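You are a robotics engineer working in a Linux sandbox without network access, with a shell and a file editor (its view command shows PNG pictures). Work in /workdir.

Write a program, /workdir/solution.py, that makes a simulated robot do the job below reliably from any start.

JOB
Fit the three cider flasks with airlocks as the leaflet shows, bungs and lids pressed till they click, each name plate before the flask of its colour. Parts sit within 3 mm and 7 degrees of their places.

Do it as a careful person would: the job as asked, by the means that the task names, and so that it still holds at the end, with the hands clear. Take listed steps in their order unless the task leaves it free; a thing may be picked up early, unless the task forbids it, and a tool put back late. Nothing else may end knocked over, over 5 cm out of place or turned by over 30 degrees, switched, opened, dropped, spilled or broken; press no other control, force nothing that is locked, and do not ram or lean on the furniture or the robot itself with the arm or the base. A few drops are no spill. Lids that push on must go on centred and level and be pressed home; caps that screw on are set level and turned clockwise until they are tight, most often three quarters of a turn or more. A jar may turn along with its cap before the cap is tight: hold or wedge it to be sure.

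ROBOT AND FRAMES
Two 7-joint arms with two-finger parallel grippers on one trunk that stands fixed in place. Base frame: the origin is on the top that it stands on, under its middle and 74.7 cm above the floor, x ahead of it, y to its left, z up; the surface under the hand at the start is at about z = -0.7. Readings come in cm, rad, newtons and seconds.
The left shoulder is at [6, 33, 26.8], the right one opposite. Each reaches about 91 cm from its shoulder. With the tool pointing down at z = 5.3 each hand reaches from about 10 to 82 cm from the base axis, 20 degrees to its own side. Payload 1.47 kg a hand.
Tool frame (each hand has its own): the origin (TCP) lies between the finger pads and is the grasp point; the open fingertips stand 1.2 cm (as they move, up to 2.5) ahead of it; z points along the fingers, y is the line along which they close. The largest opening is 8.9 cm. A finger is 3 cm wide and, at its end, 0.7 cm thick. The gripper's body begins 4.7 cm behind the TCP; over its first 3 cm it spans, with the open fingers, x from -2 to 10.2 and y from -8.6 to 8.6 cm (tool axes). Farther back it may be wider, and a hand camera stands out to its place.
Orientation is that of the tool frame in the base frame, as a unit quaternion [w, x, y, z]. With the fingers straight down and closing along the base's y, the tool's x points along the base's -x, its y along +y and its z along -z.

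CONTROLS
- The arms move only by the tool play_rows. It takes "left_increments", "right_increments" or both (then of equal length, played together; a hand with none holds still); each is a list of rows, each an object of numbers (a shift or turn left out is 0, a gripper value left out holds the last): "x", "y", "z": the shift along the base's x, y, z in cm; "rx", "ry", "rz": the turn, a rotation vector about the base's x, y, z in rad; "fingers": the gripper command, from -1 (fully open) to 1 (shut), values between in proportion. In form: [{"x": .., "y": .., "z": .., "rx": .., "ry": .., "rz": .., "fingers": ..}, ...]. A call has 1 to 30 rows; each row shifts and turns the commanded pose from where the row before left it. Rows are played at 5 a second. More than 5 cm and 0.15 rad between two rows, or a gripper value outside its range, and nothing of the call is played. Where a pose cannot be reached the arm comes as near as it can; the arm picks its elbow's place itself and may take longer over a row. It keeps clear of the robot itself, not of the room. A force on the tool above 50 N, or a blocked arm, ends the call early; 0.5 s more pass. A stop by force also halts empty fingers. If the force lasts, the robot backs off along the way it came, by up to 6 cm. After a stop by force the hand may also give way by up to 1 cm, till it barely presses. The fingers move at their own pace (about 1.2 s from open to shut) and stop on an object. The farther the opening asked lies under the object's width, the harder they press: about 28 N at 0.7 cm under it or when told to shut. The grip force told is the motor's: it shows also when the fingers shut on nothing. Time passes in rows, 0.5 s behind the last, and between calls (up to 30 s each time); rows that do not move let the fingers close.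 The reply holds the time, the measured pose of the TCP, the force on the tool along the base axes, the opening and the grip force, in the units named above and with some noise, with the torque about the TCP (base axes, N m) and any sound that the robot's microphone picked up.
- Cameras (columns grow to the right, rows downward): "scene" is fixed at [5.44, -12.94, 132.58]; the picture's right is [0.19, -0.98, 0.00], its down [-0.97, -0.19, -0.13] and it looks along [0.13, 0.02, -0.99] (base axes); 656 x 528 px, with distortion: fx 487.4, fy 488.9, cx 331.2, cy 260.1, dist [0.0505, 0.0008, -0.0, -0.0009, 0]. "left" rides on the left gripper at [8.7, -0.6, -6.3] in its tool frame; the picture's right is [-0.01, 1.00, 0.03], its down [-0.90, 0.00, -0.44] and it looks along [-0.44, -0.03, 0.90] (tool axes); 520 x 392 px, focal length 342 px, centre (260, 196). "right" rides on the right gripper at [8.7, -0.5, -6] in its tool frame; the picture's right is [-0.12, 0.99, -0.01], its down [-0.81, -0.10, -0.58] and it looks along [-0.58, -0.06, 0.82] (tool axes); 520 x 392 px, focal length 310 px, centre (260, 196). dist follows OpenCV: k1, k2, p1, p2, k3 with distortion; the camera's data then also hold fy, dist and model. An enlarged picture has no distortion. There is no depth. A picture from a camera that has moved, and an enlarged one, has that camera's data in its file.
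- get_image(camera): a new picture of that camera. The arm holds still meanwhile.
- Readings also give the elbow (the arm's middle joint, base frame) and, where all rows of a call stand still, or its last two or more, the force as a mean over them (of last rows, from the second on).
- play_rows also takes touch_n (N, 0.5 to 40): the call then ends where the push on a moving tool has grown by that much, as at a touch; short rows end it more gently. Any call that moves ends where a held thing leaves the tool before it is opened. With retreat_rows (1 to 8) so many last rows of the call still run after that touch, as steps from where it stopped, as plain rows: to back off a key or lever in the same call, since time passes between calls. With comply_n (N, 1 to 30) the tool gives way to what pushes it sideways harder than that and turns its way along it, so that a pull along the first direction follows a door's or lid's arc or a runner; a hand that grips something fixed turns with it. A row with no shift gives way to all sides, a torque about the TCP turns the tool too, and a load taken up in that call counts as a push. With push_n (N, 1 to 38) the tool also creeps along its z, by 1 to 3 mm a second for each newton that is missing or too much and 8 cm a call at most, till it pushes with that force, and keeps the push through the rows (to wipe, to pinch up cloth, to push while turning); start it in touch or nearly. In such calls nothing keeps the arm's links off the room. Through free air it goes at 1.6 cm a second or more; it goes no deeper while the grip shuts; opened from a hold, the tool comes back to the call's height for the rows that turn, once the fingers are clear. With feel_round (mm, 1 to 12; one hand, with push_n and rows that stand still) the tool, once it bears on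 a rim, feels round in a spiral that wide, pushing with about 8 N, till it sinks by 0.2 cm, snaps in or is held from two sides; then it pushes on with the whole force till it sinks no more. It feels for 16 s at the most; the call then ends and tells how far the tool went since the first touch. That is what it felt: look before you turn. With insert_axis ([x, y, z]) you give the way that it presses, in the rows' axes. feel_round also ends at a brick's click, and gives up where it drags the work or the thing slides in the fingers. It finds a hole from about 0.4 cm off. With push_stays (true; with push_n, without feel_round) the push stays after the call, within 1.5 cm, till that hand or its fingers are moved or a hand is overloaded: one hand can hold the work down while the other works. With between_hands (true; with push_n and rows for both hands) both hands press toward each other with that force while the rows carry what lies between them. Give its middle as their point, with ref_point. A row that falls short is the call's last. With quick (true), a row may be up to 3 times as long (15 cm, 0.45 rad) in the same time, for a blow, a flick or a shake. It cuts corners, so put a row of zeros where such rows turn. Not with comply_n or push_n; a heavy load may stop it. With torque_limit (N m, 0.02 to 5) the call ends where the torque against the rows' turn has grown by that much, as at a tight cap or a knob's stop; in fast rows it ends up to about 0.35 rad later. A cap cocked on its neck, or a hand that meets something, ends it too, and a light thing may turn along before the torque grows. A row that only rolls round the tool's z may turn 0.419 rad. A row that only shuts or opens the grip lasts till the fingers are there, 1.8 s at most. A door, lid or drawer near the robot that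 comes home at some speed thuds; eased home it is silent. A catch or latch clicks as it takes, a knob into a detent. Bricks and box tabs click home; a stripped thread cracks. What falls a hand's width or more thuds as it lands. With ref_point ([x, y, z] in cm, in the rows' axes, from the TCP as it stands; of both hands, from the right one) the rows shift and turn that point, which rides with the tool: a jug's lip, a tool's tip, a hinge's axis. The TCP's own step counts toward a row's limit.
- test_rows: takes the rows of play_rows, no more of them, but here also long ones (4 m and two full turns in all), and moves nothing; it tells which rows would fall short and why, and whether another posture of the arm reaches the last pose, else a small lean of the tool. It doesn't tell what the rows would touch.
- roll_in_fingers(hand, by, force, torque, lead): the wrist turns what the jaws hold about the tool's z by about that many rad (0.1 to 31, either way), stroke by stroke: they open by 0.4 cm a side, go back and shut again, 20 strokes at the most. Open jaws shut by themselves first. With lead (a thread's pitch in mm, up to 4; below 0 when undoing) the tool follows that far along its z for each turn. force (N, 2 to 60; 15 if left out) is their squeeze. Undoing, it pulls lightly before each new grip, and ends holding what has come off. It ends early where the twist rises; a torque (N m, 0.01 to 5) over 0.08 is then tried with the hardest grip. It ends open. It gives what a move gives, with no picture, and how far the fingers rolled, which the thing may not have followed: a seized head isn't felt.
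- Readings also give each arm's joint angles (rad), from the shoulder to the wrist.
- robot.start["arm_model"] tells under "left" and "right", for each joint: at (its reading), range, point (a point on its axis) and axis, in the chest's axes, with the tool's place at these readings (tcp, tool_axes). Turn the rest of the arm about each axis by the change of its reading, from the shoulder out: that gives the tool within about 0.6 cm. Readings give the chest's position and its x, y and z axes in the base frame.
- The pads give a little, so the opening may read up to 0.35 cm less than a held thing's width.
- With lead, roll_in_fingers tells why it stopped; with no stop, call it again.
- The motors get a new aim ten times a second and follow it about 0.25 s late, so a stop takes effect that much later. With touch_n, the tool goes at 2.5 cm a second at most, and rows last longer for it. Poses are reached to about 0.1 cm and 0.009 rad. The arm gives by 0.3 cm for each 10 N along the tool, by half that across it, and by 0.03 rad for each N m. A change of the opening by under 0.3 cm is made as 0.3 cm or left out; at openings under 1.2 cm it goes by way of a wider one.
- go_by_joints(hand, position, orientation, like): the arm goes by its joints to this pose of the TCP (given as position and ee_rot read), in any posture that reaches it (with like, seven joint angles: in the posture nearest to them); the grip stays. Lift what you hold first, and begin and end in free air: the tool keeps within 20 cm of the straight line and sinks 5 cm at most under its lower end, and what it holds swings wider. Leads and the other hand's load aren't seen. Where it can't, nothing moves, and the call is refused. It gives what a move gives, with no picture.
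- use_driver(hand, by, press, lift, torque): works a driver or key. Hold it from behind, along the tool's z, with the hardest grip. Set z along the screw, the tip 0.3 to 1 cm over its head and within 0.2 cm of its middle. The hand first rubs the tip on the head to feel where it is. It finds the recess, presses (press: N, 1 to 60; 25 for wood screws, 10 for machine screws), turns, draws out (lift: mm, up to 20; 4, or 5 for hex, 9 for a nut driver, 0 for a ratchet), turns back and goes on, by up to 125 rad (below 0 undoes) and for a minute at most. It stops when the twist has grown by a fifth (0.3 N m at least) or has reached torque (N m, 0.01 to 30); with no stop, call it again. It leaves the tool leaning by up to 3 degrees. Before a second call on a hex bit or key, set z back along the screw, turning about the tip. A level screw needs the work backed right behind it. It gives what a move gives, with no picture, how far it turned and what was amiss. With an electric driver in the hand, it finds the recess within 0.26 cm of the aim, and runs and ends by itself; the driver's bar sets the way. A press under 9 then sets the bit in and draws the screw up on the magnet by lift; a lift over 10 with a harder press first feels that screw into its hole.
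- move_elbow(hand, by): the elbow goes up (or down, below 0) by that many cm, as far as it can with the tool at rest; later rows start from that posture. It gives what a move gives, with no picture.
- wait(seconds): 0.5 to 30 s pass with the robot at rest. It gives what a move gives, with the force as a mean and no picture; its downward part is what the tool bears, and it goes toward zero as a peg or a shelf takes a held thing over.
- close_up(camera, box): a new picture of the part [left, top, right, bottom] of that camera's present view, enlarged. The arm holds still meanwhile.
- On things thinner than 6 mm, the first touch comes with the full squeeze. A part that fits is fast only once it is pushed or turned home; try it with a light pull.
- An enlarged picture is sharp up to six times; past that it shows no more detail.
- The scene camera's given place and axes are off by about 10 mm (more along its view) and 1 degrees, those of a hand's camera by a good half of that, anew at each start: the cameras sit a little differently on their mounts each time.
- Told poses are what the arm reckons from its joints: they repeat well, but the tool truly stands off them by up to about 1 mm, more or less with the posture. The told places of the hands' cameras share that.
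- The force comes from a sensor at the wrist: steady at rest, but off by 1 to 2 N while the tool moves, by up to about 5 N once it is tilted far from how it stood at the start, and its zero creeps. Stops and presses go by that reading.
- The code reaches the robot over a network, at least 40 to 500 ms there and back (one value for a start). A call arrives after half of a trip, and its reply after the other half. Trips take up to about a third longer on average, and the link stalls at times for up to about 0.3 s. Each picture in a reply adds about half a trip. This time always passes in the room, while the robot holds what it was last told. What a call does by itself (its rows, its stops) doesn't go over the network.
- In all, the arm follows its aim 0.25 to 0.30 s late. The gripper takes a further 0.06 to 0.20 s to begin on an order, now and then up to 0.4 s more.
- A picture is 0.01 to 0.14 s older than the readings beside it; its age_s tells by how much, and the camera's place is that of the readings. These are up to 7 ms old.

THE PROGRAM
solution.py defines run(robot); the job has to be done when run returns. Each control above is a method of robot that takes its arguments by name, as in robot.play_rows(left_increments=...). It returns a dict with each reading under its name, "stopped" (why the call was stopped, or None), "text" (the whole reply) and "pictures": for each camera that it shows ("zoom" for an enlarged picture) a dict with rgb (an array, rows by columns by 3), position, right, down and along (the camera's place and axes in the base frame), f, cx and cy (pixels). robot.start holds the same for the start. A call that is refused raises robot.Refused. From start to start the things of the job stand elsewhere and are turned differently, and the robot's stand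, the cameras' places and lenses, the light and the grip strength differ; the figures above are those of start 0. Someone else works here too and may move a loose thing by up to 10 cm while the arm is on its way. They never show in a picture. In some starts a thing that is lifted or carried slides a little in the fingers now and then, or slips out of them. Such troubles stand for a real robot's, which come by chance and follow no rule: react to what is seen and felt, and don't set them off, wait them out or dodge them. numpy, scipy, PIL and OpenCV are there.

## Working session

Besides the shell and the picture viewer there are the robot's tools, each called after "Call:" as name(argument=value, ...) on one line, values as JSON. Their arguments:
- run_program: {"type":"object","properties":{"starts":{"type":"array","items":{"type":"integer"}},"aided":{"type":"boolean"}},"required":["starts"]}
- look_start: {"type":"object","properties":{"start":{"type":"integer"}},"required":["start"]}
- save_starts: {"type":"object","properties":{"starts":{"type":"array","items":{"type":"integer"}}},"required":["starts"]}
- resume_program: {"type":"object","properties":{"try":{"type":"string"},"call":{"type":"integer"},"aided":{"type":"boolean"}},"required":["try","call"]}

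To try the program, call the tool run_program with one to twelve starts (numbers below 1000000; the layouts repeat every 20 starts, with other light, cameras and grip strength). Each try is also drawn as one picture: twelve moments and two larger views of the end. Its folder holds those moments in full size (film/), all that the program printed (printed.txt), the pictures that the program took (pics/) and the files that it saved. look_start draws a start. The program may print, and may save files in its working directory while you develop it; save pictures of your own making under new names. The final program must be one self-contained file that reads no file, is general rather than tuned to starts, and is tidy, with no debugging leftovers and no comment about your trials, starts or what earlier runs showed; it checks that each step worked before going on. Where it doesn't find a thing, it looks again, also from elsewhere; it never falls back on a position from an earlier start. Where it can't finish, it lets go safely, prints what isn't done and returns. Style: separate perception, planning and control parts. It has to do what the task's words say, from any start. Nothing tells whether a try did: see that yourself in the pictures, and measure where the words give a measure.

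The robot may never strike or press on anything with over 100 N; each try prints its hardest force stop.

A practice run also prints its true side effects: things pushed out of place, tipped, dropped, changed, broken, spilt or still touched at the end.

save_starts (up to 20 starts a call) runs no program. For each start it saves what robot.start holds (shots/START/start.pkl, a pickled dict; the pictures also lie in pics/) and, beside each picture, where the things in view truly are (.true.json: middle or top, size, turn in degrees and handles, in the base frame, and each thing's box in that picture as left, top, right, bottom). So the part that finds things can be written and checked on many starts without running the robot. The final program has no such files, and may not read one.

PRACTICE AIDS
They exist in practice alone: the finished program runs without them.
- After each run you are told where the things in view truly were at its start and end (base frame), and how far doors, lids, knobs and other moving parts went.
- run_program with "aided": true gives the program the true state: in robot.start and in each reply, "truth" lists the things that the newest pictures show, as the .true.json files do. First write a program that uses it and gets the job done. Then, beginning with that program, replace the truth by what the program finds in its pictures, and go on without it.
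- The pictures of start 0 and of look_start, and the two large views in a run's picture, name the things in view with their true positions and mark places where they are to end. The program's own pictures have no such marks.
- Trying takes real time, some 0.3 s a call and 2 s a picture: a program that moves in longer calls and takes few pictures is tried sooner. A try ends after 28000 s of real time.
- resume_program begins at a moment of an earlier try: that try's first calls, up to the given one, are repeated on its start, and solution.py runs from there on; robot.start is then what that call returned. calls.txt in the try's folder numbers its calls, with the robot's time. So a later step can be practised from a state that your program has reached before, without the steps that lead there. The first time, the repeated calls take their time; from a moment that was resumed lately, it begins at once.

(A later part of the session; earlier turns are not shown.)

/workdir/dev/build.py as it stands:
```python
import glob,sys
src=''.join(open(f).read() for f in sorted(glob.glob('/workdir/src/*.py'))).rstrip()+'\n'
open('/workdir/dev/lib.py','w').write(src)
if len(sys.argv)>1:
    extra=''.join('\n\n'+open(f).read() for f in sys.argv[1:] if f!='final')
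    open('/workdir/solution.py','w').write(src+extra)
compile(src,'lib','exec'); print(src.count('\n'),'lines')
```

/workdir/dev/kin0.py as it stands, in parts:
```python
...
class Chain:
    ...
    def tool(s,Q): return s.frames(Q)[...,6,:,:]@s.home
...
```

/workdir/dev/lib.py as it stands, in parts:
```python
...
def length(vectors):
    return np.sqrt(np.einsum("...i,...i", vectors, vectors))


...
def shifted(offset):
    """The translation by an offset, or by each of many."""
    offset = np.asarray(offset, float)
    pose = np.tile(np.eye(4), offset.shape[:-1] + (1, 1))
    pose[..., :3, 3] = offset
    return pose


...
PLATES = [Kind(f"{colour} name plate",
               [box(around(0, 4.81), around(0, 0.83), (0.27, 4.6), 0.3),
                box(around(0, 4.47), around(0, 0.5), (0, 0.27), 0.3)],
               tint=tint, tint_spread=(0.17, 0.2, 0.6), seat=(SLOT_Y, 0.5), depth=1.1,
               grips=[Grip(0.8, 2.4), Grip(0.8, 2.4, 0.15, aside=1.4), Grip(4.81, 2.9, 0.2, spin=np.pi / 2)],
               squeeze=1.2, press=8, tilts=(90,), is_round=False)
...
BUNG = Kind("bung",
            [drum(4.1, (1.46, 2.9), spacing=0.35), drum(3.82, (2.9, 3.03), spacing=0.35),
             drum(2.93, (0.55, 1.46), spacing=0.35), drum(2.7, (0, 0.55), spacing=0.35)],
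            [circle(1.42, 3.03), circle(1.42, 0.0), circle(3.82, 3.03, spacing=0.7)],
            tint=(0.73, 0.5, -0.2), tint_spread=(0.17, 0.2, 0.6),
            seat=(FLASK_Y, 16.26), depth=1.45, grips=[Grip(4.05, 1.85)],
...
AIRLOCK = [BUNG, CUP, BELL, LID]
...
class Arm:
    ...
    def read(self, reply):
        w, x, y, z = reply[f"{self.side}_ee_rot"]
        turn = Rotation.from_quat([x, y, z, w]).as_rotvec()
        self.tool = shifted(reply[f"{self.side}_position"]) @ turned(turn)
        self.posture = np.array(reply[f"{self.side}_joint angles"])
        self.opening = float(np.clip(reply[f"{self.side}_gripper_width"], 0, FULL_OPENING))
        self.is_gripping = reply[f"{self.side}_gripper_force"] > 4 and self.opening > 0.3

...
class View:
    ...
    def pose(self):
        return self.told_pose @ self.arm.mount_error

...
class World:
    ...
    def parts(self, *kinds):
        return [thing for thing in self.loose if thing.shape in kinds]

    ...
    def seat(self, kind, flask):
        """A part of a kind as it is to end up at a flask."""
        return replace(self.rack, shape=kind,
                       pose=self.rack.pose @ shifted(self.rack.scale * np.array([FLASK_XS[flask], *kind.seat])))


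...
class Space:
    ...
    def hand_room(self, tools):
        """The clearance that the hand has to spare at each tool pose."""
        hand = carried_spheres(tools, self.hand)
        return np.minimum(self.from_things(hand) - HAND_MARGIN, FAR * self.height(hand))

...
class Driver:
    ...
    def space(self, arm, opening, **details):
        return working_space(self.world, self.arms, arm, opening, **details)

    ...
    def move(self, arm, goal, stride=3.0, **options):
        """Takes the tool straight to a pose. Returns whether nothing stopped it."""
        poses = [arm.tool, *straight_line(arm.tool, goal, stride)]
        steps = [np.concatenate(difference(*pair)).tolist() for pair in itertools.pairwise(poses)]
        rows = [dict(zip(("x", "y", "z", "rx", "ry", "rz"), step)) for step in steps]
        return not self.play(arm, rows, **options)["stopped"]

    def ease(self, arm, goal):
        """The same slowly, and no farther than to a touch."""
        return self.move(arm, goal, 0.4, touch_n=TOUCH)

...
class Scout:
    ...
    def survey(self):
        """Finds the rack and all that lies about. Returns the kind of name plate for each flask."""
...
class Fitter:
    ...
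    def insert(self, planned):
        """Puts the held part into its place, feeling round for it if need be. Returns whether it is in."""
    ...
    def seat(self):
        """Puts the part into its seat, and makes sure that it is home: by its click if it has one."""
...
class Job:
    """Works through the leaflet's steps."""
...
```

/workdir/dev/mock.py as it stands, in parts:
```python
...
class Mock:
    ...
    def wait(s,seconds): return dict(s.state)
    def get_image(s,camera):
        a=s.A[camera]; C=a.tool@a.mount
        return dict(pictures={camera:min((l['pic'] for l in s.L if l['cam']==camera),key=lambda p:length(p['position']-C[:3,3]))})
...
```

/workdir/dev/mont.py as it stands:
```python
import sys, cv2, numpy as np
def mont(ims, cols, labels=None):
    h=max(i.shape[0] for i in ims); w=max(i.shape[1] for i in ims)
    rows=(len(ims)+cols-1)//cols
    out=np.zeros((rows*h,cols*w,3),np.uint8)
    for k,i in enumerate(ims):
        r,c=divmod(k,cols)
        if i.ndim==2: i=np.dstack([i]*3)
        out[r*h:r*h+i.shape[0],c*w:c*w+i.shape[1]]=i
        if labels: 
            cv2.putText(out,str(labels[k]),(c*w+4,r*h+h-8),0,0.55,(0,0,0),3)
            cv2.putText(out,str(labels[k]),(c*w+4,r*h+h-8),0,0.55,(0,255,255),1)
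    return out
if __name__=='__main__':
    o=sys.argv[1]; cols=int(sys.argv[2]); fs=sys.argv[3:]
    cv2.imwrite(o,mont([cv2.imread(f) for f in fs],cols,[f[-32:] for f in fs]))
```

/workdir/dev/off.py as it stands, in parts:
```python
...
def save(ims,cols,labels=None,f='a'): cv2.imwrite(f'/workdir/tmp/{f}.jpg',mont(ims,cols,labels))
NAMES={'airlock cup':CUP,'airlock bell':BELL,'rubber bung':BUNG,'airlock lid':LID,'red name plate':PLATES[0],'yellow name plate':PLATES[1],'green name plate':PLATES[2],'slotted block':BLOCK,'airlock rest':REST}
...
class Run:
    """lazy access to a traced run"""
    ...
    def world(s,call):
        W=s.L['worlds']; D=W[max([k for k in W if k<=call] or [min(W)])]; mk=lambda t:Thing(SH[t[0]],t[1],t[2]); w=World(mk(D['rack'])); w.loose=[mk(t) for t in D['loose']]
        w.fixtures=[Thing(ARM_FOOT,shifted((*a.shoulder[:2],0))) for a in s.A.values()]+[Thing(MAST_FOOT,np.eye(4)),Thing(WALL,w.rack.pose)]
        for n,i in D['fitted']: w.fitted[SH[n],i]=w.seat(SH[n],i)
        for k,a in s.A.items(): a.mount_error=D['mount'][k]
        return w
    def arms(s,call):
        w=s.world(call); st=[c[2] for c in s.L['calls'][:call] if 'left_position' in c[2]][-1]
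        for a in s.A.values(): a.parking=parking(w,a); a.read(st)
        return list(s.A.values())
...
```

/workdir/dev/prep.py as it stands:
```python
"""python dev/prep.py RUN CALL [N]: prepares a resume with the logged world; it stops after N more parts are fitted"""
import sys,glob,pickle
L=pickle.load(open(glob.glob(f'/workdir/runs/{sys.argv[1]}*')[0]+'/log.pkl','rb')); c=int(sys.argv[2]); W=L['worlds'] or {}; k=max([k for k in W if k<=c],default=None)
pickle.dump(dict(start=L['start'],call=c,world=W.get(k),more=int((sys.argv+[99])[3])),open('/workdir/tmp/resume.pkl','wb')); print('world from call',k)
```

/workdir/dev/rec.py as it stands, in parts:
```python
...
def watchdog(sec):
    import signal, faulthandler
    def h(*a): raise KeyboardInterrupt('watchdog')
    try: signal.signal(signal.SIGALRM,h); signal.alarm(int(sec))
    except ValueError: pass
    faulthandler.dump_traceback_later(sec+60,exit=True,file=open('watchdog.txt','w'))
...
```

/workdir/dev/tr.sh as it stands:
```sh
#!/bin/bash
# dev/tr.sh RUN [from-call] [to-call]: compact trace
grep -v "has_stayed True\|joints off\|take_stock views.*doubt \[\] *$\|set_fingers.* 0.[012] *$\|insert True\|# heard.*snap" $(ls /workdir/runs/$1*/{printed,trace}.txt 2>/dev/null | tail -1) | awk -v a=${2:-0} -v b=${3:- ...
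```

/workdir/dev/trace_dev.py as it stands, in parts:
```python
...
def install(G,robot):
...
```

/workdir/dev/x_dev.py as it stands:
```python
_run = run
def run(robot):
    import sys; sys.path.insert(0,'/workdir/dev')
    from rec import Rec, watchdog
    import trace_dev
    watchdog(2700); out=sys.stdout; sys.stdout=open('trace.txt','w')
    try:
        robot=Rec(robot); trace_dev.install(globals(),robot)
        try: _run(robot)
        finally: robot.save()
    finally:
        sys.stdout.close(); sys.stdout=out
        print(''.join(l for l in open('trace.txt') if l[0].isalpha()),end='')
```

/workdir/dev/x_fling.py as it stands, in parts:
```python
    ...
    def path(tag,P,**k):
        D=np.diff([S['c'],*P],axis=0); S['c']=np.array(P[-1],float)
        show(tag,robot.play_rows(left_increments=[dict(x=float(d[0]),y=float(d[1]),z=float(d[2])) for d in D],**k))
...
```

```bash
cd /workdir/dev; cat > pc.py <<'EOF'
"""pc.py RUN a b [name]: calls with the truth of one part"""
from off import *
R=Run(sys.argv[1]); C=R.L['calls']; nm=(sys.argv+['yellow'])[4]
for j in range(int(sys.argv[2])-1,min(int(sys.argv[3]),len(C))):
    n,k,r=C[j]
    if not isinstance(r,dict): continue
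    h='left' if ('left_increments' in k or k.get('hand')=='left' or k.get('camera')=='left') else 'right'
    T=' '.join(f"{t['centre']}/{t['tilt']} y{t['yaw']:.0f}" for t in r.get('truth') or [] if nm in t['name'])
    if h+'_position' not in r: print(j+1,n,T); continue
    rows=k.get(h+'_increments'); s=str([round(sum(x.get(key,0) for x in rows),1) for key in 'xyz']) if rows else ''
    print(j+1,f"{r['t']:.1f}",n[:4],h[0],s,r[h+'_position'],'F',np.round(r[h+'_force']),'w',r[h+'_gripper_width'],T,(r['stopped'] or '')[:40],'SHORT' if 'short' in r['text'] else '')
EOF
python pc.py 048_start45 66 80; python pc.py 048_start85 69 74;  python pc.py 048_start25 42 57
```

```text
66 187.5 play l [-0.2, -0.1, -0.8] [45.23, 25.81, 4.62] F [-0. -1. -1.] w 2.07 [41.7, 23.8, 1.7]/0 y-150  
67 189.3 play l [-0.0, 0.0, -1.9] [45.28, 25.85, 2.69] F [-0. -1. -1.] w 2.07 [41.7, 23.8, 1.7]/0 y-150  
68 191.1 play l [0, 0, 0] [45.28, 25.87, 2.67] F [-0. -1. -1.] w 0.83 [41.7, 23.8, 1.7]/0 y-150  
69 192.3 play l [-0.1, -0.1, 2.0] [45.21, 25.79, 4.67] F [ 0. -1. -1.] w 0.83 [41.7, 23.8, 3.7]/0 y-150  
70 194.0 play l [2.5, 1.5, 7.1] [47.68, 27.3, 11.71] F [ 0. -1. -1.] w 0.83 [44.2, 25.3, 10.7]/0 y-150  
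71 196.6 play l [-0.1, -0.1, 22.9] [47.56, 27.18, 34.66] F [ 0. -1. -2.] w 0.83 [44.0, 25.1, 33.7]/0 y-150  
72 198.8 go_b l  [50.51, 9.85, 35.87] F [ 0. -1. -1.] w 0.83 [48.1, 6.8, 34.2]/10 y-129  
73 201.2 go_b l  [39.01, -11.14, 34.66] F [ 0. -1. -1.] w 0.83 [38.5, -15.2, 33.7]/0 y-98  
74 204.8 play l [-27.0, -11.0, -21.4] [12.1, -21.95, 13.41] F [ 0. -1. -1.] w 0.83 [11.5, -26.0, 12.4]/0 y-98  
75 206.4 play l [1.7, -3.1, -6.7] [14.04, -25.09, 6.75] F [2. 0. 0.] w 0.83 [13.8, -26.9, 7.4]/71 y-97  
76 get_image [13.8, -26.9, 7.4]/71 y-97
77 208.2 play l [-0.3, 0.1, -0.0] [14.01, -25.09, 6.78] F [ 5. -2. -1.] w 0.83 [13.8, -26.9, 7.4]/71 y-96  
78 209.8 play l [0.0, 0.0, -3.3] [14.12, -25.16, 6.49] F [ 2. -2. -2.] w 0.83 [13.9, -26.9, 7.1]/71 y-95 stopped in row 3 (left hand): the force  
79 211.6 play l [0, 0, 0] [14.09, -25.11, 6.66] F [ 0. -1. -1.] w 1.51 [13.6, -25.9, 3.5]/90 y-9  
80 get_image [13.6, -25.9, 3.5]/90 y-9
69 182.3 play l [0, 0, 0] [45.05, 21.93, 2.65] F [-0.  0.  0.] w 0.84 [41.7, 23.9, 1.7]/0 y150  
70 183.4 play l [0.1, -0.1, 1.9] [45.07, 21.88, 4.64] F [ 0. -0. -0.] w 0.84 [41.8, 23.8, 3.7]/0 y150  
71 184.8 play l [2.4, -1.5, 7.0] [47.42, 20.38, 11.62] F [-0.  0. -0.] w 0.84 [44.1, 22.4, 10.7]/0 y150  
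72 187.2 play l [0.1, 0.2, 23.1] [47.54, 20.53, 34.68] F [ 0. -0. -0.] w 0.84 [44.2, 22.5, 33.7]/0 y150  
73 189.8 go_b l  [43.54, 2.14, 43.01] F [ 0.  0. -0.] w 0.84 [40.5, 0.6, 40.9]/19 y-155  
74 192.0 go_b l  [38.93, -11.11, 34.72] F [-0.  0.  0.] w 0.84 [38.4, -15.0, 33.8]/0 y-98  
42 113.1 play r [0.0, -0.0, -1.8] [21.08, -60.96, 4.91] F [0. 0. 0.] w 2.01 [21.2, -61.0, 2.3]/0 y57  
43 114.5 play r [0, 0, 0] [21.09, -60.96, 4.9] F [0. 0. 0.] w 0.84 [21.1, -61.0, 2.3]/0 y57  
44 115.3 play r [0.0, 0.1, 1.8] [21.22, -60.88, 6.76] F [ 0. -0.  0.] w 0.84 [21.2, -60.9, 4.2]/1 y57  
45 116.8 play r [-0.0, -0.1, 7.5] [21.14, -61.05, 14.31] F [0. 0. 0.] w 0.84 [21.1, -61.1, 11.7]/1 y56  
46 119.0 play r [0.0, 0.0, 22.0] [21.19, -60.98, 36.32] F [ 0. -0. -0.] w 0.84 [21.2, -61.0, 33.2]/0 y56  
47 121.2 go_b r  [50.79, -34.25, 39.16] F [-0. -0.  0.] w 0.84 [50.8, -34.3, 36.1]/0 y103  
48 124.0 go_b r  [36.36, 15.35, 36.27] F [ 0. -0. -0.] w 0.84 [36.4, 15.3, 33.2]/0 y150  
49 127.2 play r [5.2, 8.6, -22.5] [41.52, 23.94, 13.82] F [ 0. -0.  0.] w 0.84 [41.5, 23.9, 10.7]/0 y150  
50 130.8 play r [0.0, -0.0, -7.1] [41.5, 24.0, 6.61] F [0. 0. 0.] w 0.84 [41.5, 24.0, 3.5]/0 y150  
51 get_image [41.5, 24.0, 3.5]/0 y150
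52 131.8 play r [0.1, -0.1, 0.1] [41.53, 23.88, 6.75] F [ 0. -0.  0.] w 0.84 [41.5, 23.9, 3.7]/0 y150  
53 134.7 play r [0.0, 0.0, -3.3] [41.55, 23.94, 4.8] F [0. 0. 1.] w 0.84 [41.6, 23.9, 1.7]/0 y150 stopped in row 11 (right hand): the forc 
54 135.9 play r [0.0, 0.0, -1.3] [41.56, 23.97, 4.8] F [-0. -0.  1.] w 0.84 [41.6, 23.9, 1.7]/0 y150 stopped in row 3 (right hand): the force 
55 137.1 play r [0.0, 0.0, -1.3] [41.55, 23.94, 4.8] F [ 0. -0.  0.] w 0.84 [41.6, 23.9, 1.7]/0 y150 stopped in row 3 (right hand): the force 
56 138.6 play r [0, 0, 0] [41.55, 23.94, 4.79] F [ 0. -0.  0.] w 1.52 [41.5, 23.9, 1.7]/0 y150  
57 139.4 play r [-0.0, -0.1, 2.0] [41.5, 23.82, 6.69] F [-0.  0.  0.] w 1.52 [41.5, 23.9, 1.7]/0 y150  
```

```bash
cd /workdir; cat > dev/x_probe.py <<'EOF'
def run(robot):
    import sys; sys.path.insert(0,'/workdir/dev')
    from rec import Rec, watchdog
    import trace_dev
    watchdog(900); robot=Rec(robot); trace_dev.install(globals(),robot)
    try:
        job=Job(robot); job.scout.survey(); w,d=job.world,job.driver; arm=d.arms[0]; K=PLATES[1]; seat=w.seat(K,1)
        def plate():
            T=[t for t in robot.get_image(camera='left')['truth'] if 'yellow' in t['name']]
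            return (np.array(T[0]['centre']),T[0]['tilt']) if T else (None,None)
        c,_=plate(); rel=c-arm.tool[:3,3]; T0=arm.tool.copy(); u,n=seat.pose[:3,0],seat.pose[:3,1]
        def at(along,out,up): return shifted(seat.middle+along*u+out*n+(K.depth*seat.scale+up)*Z-rel-T0[:3,3])@T0
        d.ease(arm,at(-6.5,0,8)); d.ease(arm,at(-6.5,0,0.3))
        for out,up in ((0,0.3),(0.5,0.3),(1.0,0.3),(0,3.0),(0,8.0),(0,12.0)):
            d.ease(arm,at(-6.5,out,up))
            free=d.move(arm,at(-1.6,out,up),0.15,touch_n=2.0); r=robot.wait(seconds=0.6); c,t=plate()
            p=arm.tool[:3,3]+rel; e=p-seat.middle; corner=p+2.48*u-0.43*n-(6,-33,0)
            print(out,up,'free',free,'along %.2f out %.2f'%(e@u,e@n),'F',r['left_force'],'corner',corner[:2].round(2),'r %.2f'%length(corner[:2]),'true',c is not None and (c-p).round(2),t)
            d.ease(arm,at(-6.5,out,up))
    finally: robot.save()
EOF
python dev/build.py dev/x_probe.py; python dev/prep.py 048_start45 74
```

```text
2566 lines
world from call 56
```

Call:
resume_program(try="048_start45", call=74, aided=true)

```text
start 45: the program ran to its end; ended at 280 s after 38 calls; force stops 0; side effects: tf plate yellow is still touched; picture: runs/049_start45/film.png
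truly, at the start (base frame, cm): airlock cup middle [9.1, 0.7, 3.4], turned 140.0 degrees; red name plate middle [16.7, -67.7, 2.3], turned 58.0 degrees; airlock cup middle [43.5, -27.6, 3.4], turned 90.0 degrees; airlock bell middle [29.0, -51.3, 1.2], turned -41.0 degrees; yellow name plate middle [21.2, -61.0, 2.3], turned 57.0 degrees; airlock cup middle [30.3, -4.6, 3.4], turned 132.0 degrees; airlock bell middle [12.2, 11.8, 1.2], turned -62.0 degrees; green name plate middle [12.3, -74.5, 2.3], turned 57.0 degrees; rubber bung middle [39.5, 7.8, 0.9], turned -5.0 degrees; airlock lid middle [37.1, -13.6, 0.6], turned 116.0 degrees; rubber bung middle [33.2, -45.8, 0.9], turned 119.0 degrees; airlock lid middle [38.8, 0.2, 0.6], turned -101.0 degrees; rubber bung middle [47.2, -6.1, 0.9], turned -27.0 degrees; airlock lid middle [39.0, -55.1, 0.6], turned 101.0 degrees; leaflet middle [63.1, 2.9, 12.5], turned -98.0 degrees
truly, at the end (base frame, cm): airlock cup middle [9.1, 0.7, 3.4], turned 140.0 degrees; airlock bell middle [2.1, -85.4, 1.2], turned 97.0 degrees; red name plate middle [16.7, -67.7, 2.3], turned 58.0 degrees; airlock cup middle [43.5, -27.6, 3.4], turned 90.0 degrees; airlock bell middle [29.0, -51.3, 1.2], turned -41.0 degrees; yellow name plate middle [13.9, -24.4, 15.4], turned -98.0 degrees; airlock cup middle [30.3, -4.6, 3.4], turned 132.0 degrees; green name plate middle [12.3, -74.5, 2.3], turned 57.0 degrees; rubber bung middle [39.5, 7.8, 0.9], turned -5.0 degrees; airlock lid middle [37.1, -13.6, 0.6], turned 116.0 degrees; rubber bung middle [33.2, -45.8, 0.9], turned 119.0 degrees; airlock lid middle [38.8, 0.2, 0.6], turned -101.0 degrees; rubber bung middle [47.2, -6.1, 0.9], turned -27.0 degrees; airlock lid middle [39.0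, -55.1, 0.6], turned 101.0 degrees; airlock rest middle [23.6, 1.7, 0.8], turned -100.0 degrees
0 0.3 free False along -6.47 out -0.10 F [-2.5, -2.0, -0.7] corner [7.02 6.24] r 9.40 true [ 0.01 -0.04  0.  ] 0
0.5 0.3 free False along -6.47 out -0.10 F [-3.1, -1.6, -0.5] corner [7.02 6.24] r 9.40 true [ 0.01 -0.04  0.03] 0
1.0 0.3 free False along -6.46 out -0.09 F [-2.8, -1.3, -0.5] corner [7.03 6.23] r 9.40 true [ 0.   -0.03  0.1 ] 0
0 3.0 free False along -3.78 out 0.18 F [0.3, -0.9, -1.3] corner [6.93 3.54] r 7.79 true [-0.    0.06 -0.06] 0
0 8.0 free True along -2.03 out -0.08 F [0.4, -0.8, -1.3] corner [6.43 1.84] r 6.69 true [-0.   -0.04  0.02] 0
0 12.0 free True along -3.43 out -0.02 F [0.1, -1.4, -1.6] corner [6.69 3.22] r 7.43 true [ 0.04 -0.02 -0.01] 0
  # calls 112 pics 9 sim 279 robot wall 79 own 0
```

```bash
cd /workdir; python - <<'EOF'
s=open('dev/x_probe.py').read()
s=s.replace("d.ease(arm,at(-6.5,0,8)); d.ease(arm,at(-6.5,0,0.3))","d.ease(arm,at(-6.0,0,8)); d.ease(arm,at(-4.7,0,8)); d.ease(arm,at(-4.7,0,3))")
s=s.replace("((0,0.3),(0.5,0.3),(1.0,0.3),(0,3.0),(0,8.0),(0,12.0))","((0,1.5),(0,0.3),(0,0.3),(0.5,0.3))").replace("at(-6.5,out,up)","at(-4.7,out,up)").replace("touch_n=2.0","touch_n=3.0")
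s=s.replace("print(out,up,","print(out,up,'room',d.space(arm,0.83,ignore=w.parts(K)).hand_room(arm.tool[None]),")
open('dev/x_probe.py','w').write(s)
EOF
python dev/build.py dev/x_probe.py
```

```text
2566 lines
```

Call:
resume_program(try="048_start45", call=74, aided=true)

```text
start 45: the program ran to its end; ended at 246 s after 27 calls; force stops 0; side effects: tf plate yellow is still touched; picture: runs/050_start45/film.png
truly, at the start (base frame, cm): airlock cup middle [9.1, 0.7, 3.4], turned 140.0 degrees; red name plate middle [16.7, -67.7, 2.3], turned 58.0 degrees; airlock cup middle [43.5, -27.6, 3.4], turned 90.0 degrees; airlock bell middle [29.0, -51.3, 1.2], turned -41.0 degrees; yellow name plate middle [21.2, -61.0, 2.3], turned 57.0 degrees; airlock cup middle [30.3, -4.6, 3.4], turned 132.0 degrees; airlock bell middle [12.2, 11.8, 1.2], turned -62.0 degrees; green name plate middle [12.3, -74.5, 2.3], turned 57.0 degrees; rubber bung middle [39.5, 7.8, 0.9], turned -5.0 degrees; airlock lid middle [37.1, -13.6, 0.6], turned 116.0 degrees; rubber bung middle [33.2, -45.8, 0.9], turned 119.0 degrees; airlock lid middle [38.8, 0.2, 0.6], turned -101.0 degrees; rubber bung middle [47.2, -6.1, 0.9], turned -27.0 degrees; airlock lid middle [39.0, -55.1, 0.6], turned 101.0 degrees; leaflet middle [63.1, 2.9, 12.5], turned -98.0 degrees
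truly, at the end (base frame, cm): airlock cup middle [9.1, 0.7, 3.4], turned 140.0 degrees; airlock bell middle [2.1, -85.4, 1.2], turned 97.0 degrees; red name plate middle [16.7, -67.7, 2.3], turned 58.0 degrees; airlock cup middle [43.5, -27.6, 3.4], turned 90.0 degrees; airlock bell middle [29.0, -51.3, 1.2], turned -41.0 degrees; yellow name plate middle [13.5, -26.5, 3.8], turned -98.0 degrees; airlock cup middle [30.3, -4.6, 3.4], turned 132.0 degrees; airlock bell middle [12.2, 11.8, 1.2], turned -62.0 degrees; green name plate middle [12.3, -74.5, 2.3], turned 57.0 degrees; rubber bung middle [39.5, 7.8, 0.9], turned -5.0 degrees; airlock lid middle [37.1, -13.6, 0.6], turned 116.0 degrees; rubber bung middle [33.2, -45.8, 0.9], turned 119.0 degrees; airlock lid middle [38.8, 0.2, 0.6], turned -101.0 degrees; rubber bung middle [47.2, -6.1, 0.9], turned -27.0 degrees; airlock lid middle [39.0, -55.1, 0.6], turned 101.0 degrees; airlock rest middle [23.6, 1.7, 0.8], turned -100.0 degrees
0 1.5 room [-0.21] free False along -3.86 out 0.09 F [1.1, 0.8, -2.3] corner [6.85 3.63] r 7.76 true [-0.02 -0.03  0.12] 0
0 0.3 room [-0.85] free False along -4.58 out -0.16 F [-3.1, -2.7, -2.3] corner [6.7  4.38] r 8.01 true [0.03 0.02 0.03] 0
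0 0.3 room [-0.86] free False along -4.52 out -0.19 F [-3.5, -2.7, -2.5] corner [6.67 4.32] r 7.95 true [ 0.06 -0.02  0.03] 0
0.5 0.3 room [-0.78] free False along -4.18 out -0.06 F [-0.7, -2.0, -1.2] corner [6.75 3.97] r 7.84 true [0.08 0.03 0.04] 0
  # calls 101 pics 7 sim 246 robot wall 39 own 0
```

```bash
cd /workdir; rm -rf tmp/src_slide; cp -r src tmp/src_slide; cp tmp/src_047/*.py src/; python dev/build.py final; cmp solution.py tmp/final_047.py && echo same; cd dev; ./tr.sh 048_start25 0 43
```

```text
2521 lines
same
 4 7 calibrate [19.57 -32.04 -2.21] 1.047 0.64 
 4 7 find_rack rack@[19.57 -32.04 7.05]/0 (2s)
 7 15 look_at [19.57 -32.04 7.05] 
 9 18 look_at [19.57 -32.04 7.05] 
 11 21 look_at [19.57 -32.04 7.05] 
 13 23 look_at [19.57 -32.04 7.05] 
 17 32 look_at [19.57 -32.04 7.05] 
 19 34 look_at [19.57 -32.04 7.05] 
 21 37 look_at [19.57 -32.04 7.05] 
 23 39 look_at [19.57 -32.04 7.05] 
 23 39 calibrate [20.11 -31.74 -0.76] 1.035 0.67 
 23 39 match_plates [red yellow green] 
 23 39 take_stock views 10 missing [('green', 1)] doubt [green@[12.34 -74.7 2.22]/0 lid@[26.32 -49.45 3.33]/107 cup@[23.14 -4.38 1.41]/90] (51s)
 26 74 look_at [12.34 -74.7 2.22] 
 32 90 sink 6.0 -> 0.10 c0 
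 34 93 calibrate [20.09 -31.7 -0.67] 1.032 0.66 
 34 93 ==== right yellow@[21.18 -60.99 2.3]/0 w0.8 tilt 0->0 seat False (7s)
 38 107 follow_up yellow@[21.16 -60.95 2.3]/0 err[-0.04 0.05 0.]/0 s0.85 l0.67
 43 114 set_fingers -0.37 -> 0.84 28.1 
```

```bash
cd /workdir; cat src/27_parts.py
```

```text
# ======================================================================================
# Perception: finding the parts
# ======================================================================================

LEAST_LIKENESS = 0.2
GOOD_LIKENESS = 0.38
SURE_LIKENESS = 0.52
MOUTH_DARKNESS = 0.5  # how much darker than its rim the mouth of a bell is at least
WOOD_SPREAD = (0.07, 0.1, 0.45)  # of the bench's tint
REST_ROLLS = turned(X, [0, np.pi / 2])  # the rest stands on its foot or on its side


def on_bench(view, world):
    """The pixels that show where a part can lie, or one that is not known yet."""
    rays = view.rays
    spots = view.eye + rays * ((world.table + 1 - view.eye[2]) / np.minimum(rays[..., 2:], -0.05))
    inside = world.over_bench(spots)
    tall = [thing for thing in world.screens() if thing.shape not in (BLOCK, REST, RACK)]
    return inside & view.uncovered([*tall, replace(world.rack, shape=Shape("flasks", RACK.solids[1:]))])


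def colour_chances(view, world):
    """For each kind, the chance that a pixel has its colour and not that of the wood or of anything else."""
    def odds(tint, spread):
        return np.exp(-0.5 * length((tints - np.float32(tint)) / np.float32(spread)) ** 2)

    if not view.chances:
        tints, bench = view.tints, on_bench(view, world)
        wood = np.median(tints[bench] if bench.mean() > 0.02 else tints.reshape(-1, 3), axis=0)
        against = odds(wood, WOOD_SPREAD) + 0.02
        view.chances = {kind: 1 - against / (against + odds(kind.tint + wood * Z, kind.tint_spread)) for kind in KINDS}
    return view.chances


def likeness(part, views, world):
    """How well the views agree with a part's edges and colour, from 0 to 1."""
    inside, beside = [[0.0]], [[0.0]]
    for view in views:
        chances, seen = colour_chances(view, world)[part.shape], view.uncovered([])
        rim = int(view.zoom(part)) + 2
        inside.append(chances[seen & view.silhouette([part])])
        beside.append(chances[seen & view.silhouette([part], rim) & ~view.silhouette([part], 1)])
    colour = np.concatenate(inside).mean() * ramp(np.concatenate(beside).mean(), 1.1, 0.3)
    return support(part, views, world.things()) * np.sqrt(colour)


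def likely_spots(kind, views, masks, world):
    """Places over the bench where the views show a patch of a kind's colour."""
    frame, cells = shifted(MAP_CORNER + (world.table + 0.6 * kind.height) * Z), tuple(2 * MAP_SIZE)
    patches, weights = [], []
    for view, mask in zip(views, masks):
        plan = view.seen_from_above(colour_chances(view, world)[kind] * mask, frame, cells, 0.5)
        patches.append(np.maximum(cv2.GaussianBlur(plan, (0, 0), 3.0) - 1.5 * cv2.blur(plan, (25, 25)), 0))
        weights.append(view.seen_from_above(mask, frame, cells, 0.5))
    scores = mean_of_views(patches, weights) + 0.3 * np.max(patches, axis=0) - 0.04
    return [carried(frame, (column / 2, row / 2, 0)) for row, column in peaks_of(scores, 12, 9)]


def attitudes(kind):
    """The ways in which a part can rest, in groups that differ in tilt; the upright ones come first."""
    if not kind.is_round:
        return [turned(Z, full_circle(9) / 2), turned(Z, full_circle(3) / 4) @ turned(X, -np.pi / 2)]
    return [turned(Z, full_circle(10 if tilt % 180 else 1)) @ turned(X, -np.radians(tilt)) for tilt in (0, *kind.tilts)]


def best_views(thing, views, world, share=0.6):
    """The three sharpest views that show a good share of a thing."""
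    views = sorted(views, key=lambda view: -view.zoom(thing))
    showing = (view for view in views
               if view.shows(thing.corners).any() and share_shown(thing, [view], world.things()) > share)
    return list(itertools.islice(showing, 3))


def name_upright(plate, views):
    """A fallen plate, turned about its middle so that its name reads the right way up."""
    face = np.mgrid[-1.9:2:0.1, 0:1, -1.9:2:0.1].reshape(3, -1).T
    ink = np.zeros(len(face))
    for view in views:
        points = plate.to_world(face + plate.shape.middle + np.copysign(0.4, plate.to_local(view.eye)[1]) * Y)
        colours = sampled(view.rgb, view.project(points)[None])[0]
        ink += length(colours - np.median(colours, axis=0))
    spins = turned(Y, full_circle(4))
    heights = face @ spins[:, :3, 2].T + plate.shape.middle[2]
    return turned_over(plate, spins[np.argmax(ink @ ramp(np.abs(heights - NAME_HEIGHT), 0.9, 0.3))])


def mouth_at_foot(bell, views):
    """A bell, turned end for end if that puts its foot where the views show its dark mouth."""
    rings, evidence = np.multiply.outer((0.4, 1.1), level_direction(full_circle(16))), 0.0
    for view in views:
        facing = unit(view.eye - bell.middle) @ bell.pose[:3, 2]
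        colours = sampled(view.rgb, view.project(bell.to_world(rings + BELL.height * (facing > 0) * Z)))
        middle, rim = np.median(tints_of(colours)[..., 2], axis=1)
        evidence += facing * ramp(abs(facing), 0.2, 0.5) * (rim - middle - MOUTH_DARKNESS)
    return turned_over(bell, turned(X, np.pi)) if evidence > 0 else bell


def right_way_round(part, views):
    """Settles which end of a part is which, where its outline does not tell."""
    if part.shape is BELL:
        return mouth_at_foot(part, views)
    return part if part.shape.is_round or is_upright(part) else name_upright(part, views)


def accounts(kind, spot, views, world):
    """For each tilt at which a part can rest, the one that best fits the views near a spot, and its likeness."""
    size = world.rack.scale
    views = best_views(resting(kind, size, np.eye(4), world.floor_at(spot), spot), views, world)
    for group in attitudes(kind) if views else ():
        in_block = not kind.is_round and group[0, 2, 2] > 0.5
        floors = {world.table + BLOCK_FLOOR} if in_block else {world.table, world.floor_at(spot)}
        guesses = [resting(kind, size, attitude, floor, spot) for attitude in group for floor in floors]
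        part, _ = best_fit(guesses, views, world.things(), sliding(0.9, 0.2 if len(group) > 1 else 0.0))
        if share_shown(part, views, world.things()) > 0.5:
            part = right_way_round(part, views)
            yield part, likeness(part, views, world)


def propped_up(guesses, views, world):
    """The best account of a part that lies askew on something or leans against it, and its likeness.

    Its height is left as guessed unless there are several views.
    """
    rise = 0.8 * (len(views) > 1)
    raised = [replace(guess, pose=shifted(height * Z) @ guess.pose) for guess in guesses for height in {0, 2 * rise}]
    part, _ = best_fit(raised, views, world.things(), freedom([0.8 * X, 0.8 * Y, rise * Z], 0.25 * np.eye(3)))
    part = right_way_round(part, views)
    return part, likeness(part, views, world) * (part.corners[:, 2].min() > world.table - 0.4)


def part_at(kind, spot, views, world):
    """The part of a kind that the views show near a spot, and its likeness.

    In doubt it stands upright, unless something has gone missing nearby.
    """
    may_have_fallen = world.has_loss_near(spot)
    best, score, guesses = None, 0.0, []
    for part, like in accounts(kind, spot, views, world):
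        guesses.append(part)
        if like > (1.3 if best and is_upright(best) and not may_have_fallen else 1.0) * score:
            best, score = part, like
        if score > SURE_LIKENESS and not may_have_fallen:
            break
    if may_have_fallen and LEAST_LIKENESS / 2 < score < SURE_LIKENESS:
        views = best_views(best, views, world)
        part, like = propped_up(guesses, views, world) if len(views) > 1 else (None, 0.0)
        if like > max(1.3 * score, GOOD_LIKENESS):
            return part, like
    return best, score


def parts_at_seats(kind, views, world):
    """The parts of a kind that lie on seats over which something has been lost, each with its likeness."""
    found = {}
    for flask in range(len(FLASK_XS)):
        seat = world.seat(kind, flask)
        if (kind, flask) not in world.fitted and any(length((seat.middle - loss)[:2]) < 6 for loss in world.losses):
            if seen := best_views(seat, views, world, 0.4):
                part, like = propped_up([seat], seen, world)
                found |= {part: like} if like > LEAST_LIKENESS else {}
    return found


def explained(part, others, views):
    """Whether most of what the views show of a part is accounted for by others."""
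    bodies = [view.silhouette([part]) for view in views]
    shared = sum((body & view.silhouette(others)).sum() for body, view in zip(bodies, views))
    return shared >= 0.45 * np.sum(bodies)


def find_parts(kinds, views, world):
    """The parts of some kinds that the views show besides the known ones, each with its likeness, the surest first."""
    masks = [on_bench(view, world) for view in views]
    found, kept = {}, {}
    for kind in sorted(kinds, key=lambda kind: (not kind.is_round, kind is CUP)):
        found |= parts_at_seats(kind, views, world)
        for spot in likely_spots(kind, views, masks, world):
            if not any(like > SURE_LIKENESS and length(part.middle - spot) < 2.5 for part, like in found.items()):
                part, like = part_at(kind, spot, views, world)
                if like > LEAST_LIKENESS:
                    found[part] = like
    for part in sorted(found, key=found.get, reverse=True):
        if not explained(part, [*kept, *world.parts(*KINDS)], best_views(part, views, world, 0.4)):
            kept[part] = found[part]
    return kept


def furniture_guesses(shape, views, world):
    """Poses in which the leaflet, the block or the rest might stand."""
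    size = world.rack.scale
    if shape is BLOCK:
        return [Thing(BLOCK, at_level(plate.pose, world.table) @ shifted(slot * size * X), size)
                for plate in world.parts(*PLATES) if is_upright(plate) for slot in BLOCK_SLOTS]
    if shape is LEAFLET:
        masks = [view.uncovered(world.screens()) for view in views]
        model = resting(LEAFLET, 1.0, world.rack.pose, world.table)
        guesses = outline_matches(model, views, masks, np.radians(np.arange(-30, 31, 3)))
    else:
        masks = [on_bench(view, world) & view.uncovered(world.screens()) for view in views]
        models = [resting(REST, size, roll, world.table) for roll in REST_ROLLS]
        guesses = itertools.chain(*zip(*(outline_matches(model, views, masks) for model in models)))
    return [guess for guess in guesses if world.over_bench(0.7 * guess.corners + 0.3 * guess.middle).all()][:10]


def rests_around(rest, world):
    """Guesses all round a match for the rest, which may have been made on its shadow or on the wrong holes."""
    heading = turned(Z, np.arctan2(rest.pose[1, 0], rest.pose[0, 0]))
    return [resting(REST, rest.scale, heading @ roll, world.table, rest.middle + carried(heading, (along, across, 0)))
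            for roll in REST_ROLLS for along in (-6.6, -3.3, 0, 3.3, 6.6) for across in (-4, -2, 0, 2, 4)]


def overlap(thing, other):
    return min(other.distance(thing.corners).min(), thing.distance(other.corners).min()) < -1


def contrast(thing, view):
    """How much a thing's tint differs from that of the wood round it, in units of the wood's own spread."""
    body, halo = view.silhouette([thing]), view.silhouette([thing], int(2 * view.zoom(thing)) + 1)
    return length((np.median(view.tints[body], axis=0) - np.median(view.tints[halo & ~body], axis=0)) / WOOD_SPREAD)


def best_furniture(guesses, views, world):
    """The guess that fits best, with its likeness. A single sight counts less, as does the colour of the wood."""
    found, screens = {}, world.screens()
    for guess in guesses:
        is_leaflet = guess.shape is LEAFLET
        if seen := best_views(guess, views, world, 0.3 if is_leaflet else 0.5):
            thing, score = best_fit([guess], seen, screens, sliding(1.2, 0.05, growth=0.04 * is_leaflet), 1.5)
            if not any(overlap(thing, other) for other in screens):
                stands_out = ramp(np.mean([contrast(thing, view) for view in seen]), 0.3, 0.6)
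                found[thing] = score * (0.7 if is_leaflet or len(seen) == 1 else 0.7 + 0.3 * stands_out)
    return dict(sorted(found.items(), key=lambda pair: -pair[1])[:1])


def find_furniture(shape, views, world):
    """The best match for the leaflet, the block or the rest, with its likeness."""
    found = best_furniture(furniture_guesses(shape, views, world), views, world)
    return best_furniture([*found, *rests_around(*found, world)], views, world) if found and shape is REST else found


def take_stock(world, views):
    """Adds to the world what the views surely show. Returns the doubtful things, the likeliest first."""
    found = {}
    for shapes in ([LEAFLET], KINDS, [BLOCK], [REST]):
        if wanted := [shape for shape in shapes if world.missing(shape)]:
            found |= find_parts(wanted, views, world) if shapes is KINDS else find_furniture(*wanted, views, world)
            world.admit([thing for thing, like in found.items() if like > GOOD_LIKENESS])
    return [thing for thing in sorted(found, key=found.get, reverse=True) if found[thing] <= GOOD_LIKENESS]
```

```bash
cd /workdir/dev; cat > verdict.py <<'EOF'
"""verdict.py RUNS: last known true pose of each part against its seat"""
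from off import *
for run in sys.argv[1:]:
  for d in sorted(glob.glob(f'/workdir/runs/{run}*')):
    R=Run(d.split('/')[-1])
    if not R.L['worlds']: print(d[-8:],'no world'); continue
    w=R.world(10**6); S={(k,i):w.seat(k,i) for i in range(3) for k in [PLATES[i]]+AIRLOCK}; last={}
    for n,k,r in R.L['calls']:
        for t in (r.get('truth') or []) if isinstance(r,dict) else []:
            for key,s in S.items():
                if NAMES.get(t['name']) is key[0] and length(s.middle-t['centre'])<2.5: last[key]=(t['centre']-s.middle,t['tilt'])
    base=np.median([e for (k,i),(e,t) in last.items() if k is BUNG] or [np.zeros(3)],axis=0); out=[]
    for name,ks in [('plate',PLATES)]+[(k.name,[k]) for k in AIRLOCK]:
        E=[(length(e-base),t) for (k,i),(e,t) in last.items() if k in ks] or [(9,9)]
        e,t=np.max(E,axis=0); out.append(f'{name} {len(E)} {e:.2f}/{t:.0f}'+(' !!!' if e>.3 or t>6 or len(E)<3 else ''))
    print(d[-8:],' | '.join(out))
EOF
python verdict.py 045 046; cd ..; python dev/build.py dev/x_dev.py
```

```text
start130 plate 3 0.14/0 | bung 3 0.16/0 | cup 3 0.18/0 | bell 3 0.27/0 | lid 3 0.18/0
start131 plate 3 0.12/0 | bung 3 0.14/0 | cup 3 0.14/0 | bell 3 0.12/0 | lid 3 0.14/0
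start135 plate 3 0.13/0 | bung 3 0.06/0 | cup 3 0.07/0 | bell 3 0.19/0 | lid 3 0.09/0
start137 plate 3 0.20/7 !!! | bung 3 0.08/0 | cup 3 0.13/0 | bell 3 0.43/0 !!! | lid 3 0.12/0
start138 plate 3 0.11/0 | bung 3 0.05/0 | cup 3 0.05/0 | bell 3 0.26/0 | lid 3 0.06/0
start139 plate 3 0.16/0 | bung 3 0.06/0 | cup 3 0.09/0 | bell 3 0.14/0 | lid 3 0.09/0
_start81 plate 3 0.12/0 | bung 3 0.09/0 | cup 3 0.14/0 | bell 3 0.17/0 | lid 3 0.14/0
_start92 plate 3 0.11/0 | bung 3 0.14/0 | cup 3 0.14/0 | bell 3 0.15/0 | lid 3 0.14/0
_start96 plate 2 0.10/0 !!! | bung 3 0.06/0 | cup 3 0.10/0 | bell 3 0.12/0 | lid 3 0.12/0
_start97 plate 3 0.11/0 | bung 3 0.09/0 | cup 3 0.13/0 | bell 3 0.13/0 | lid 3 0.12/0
2521 lines
```

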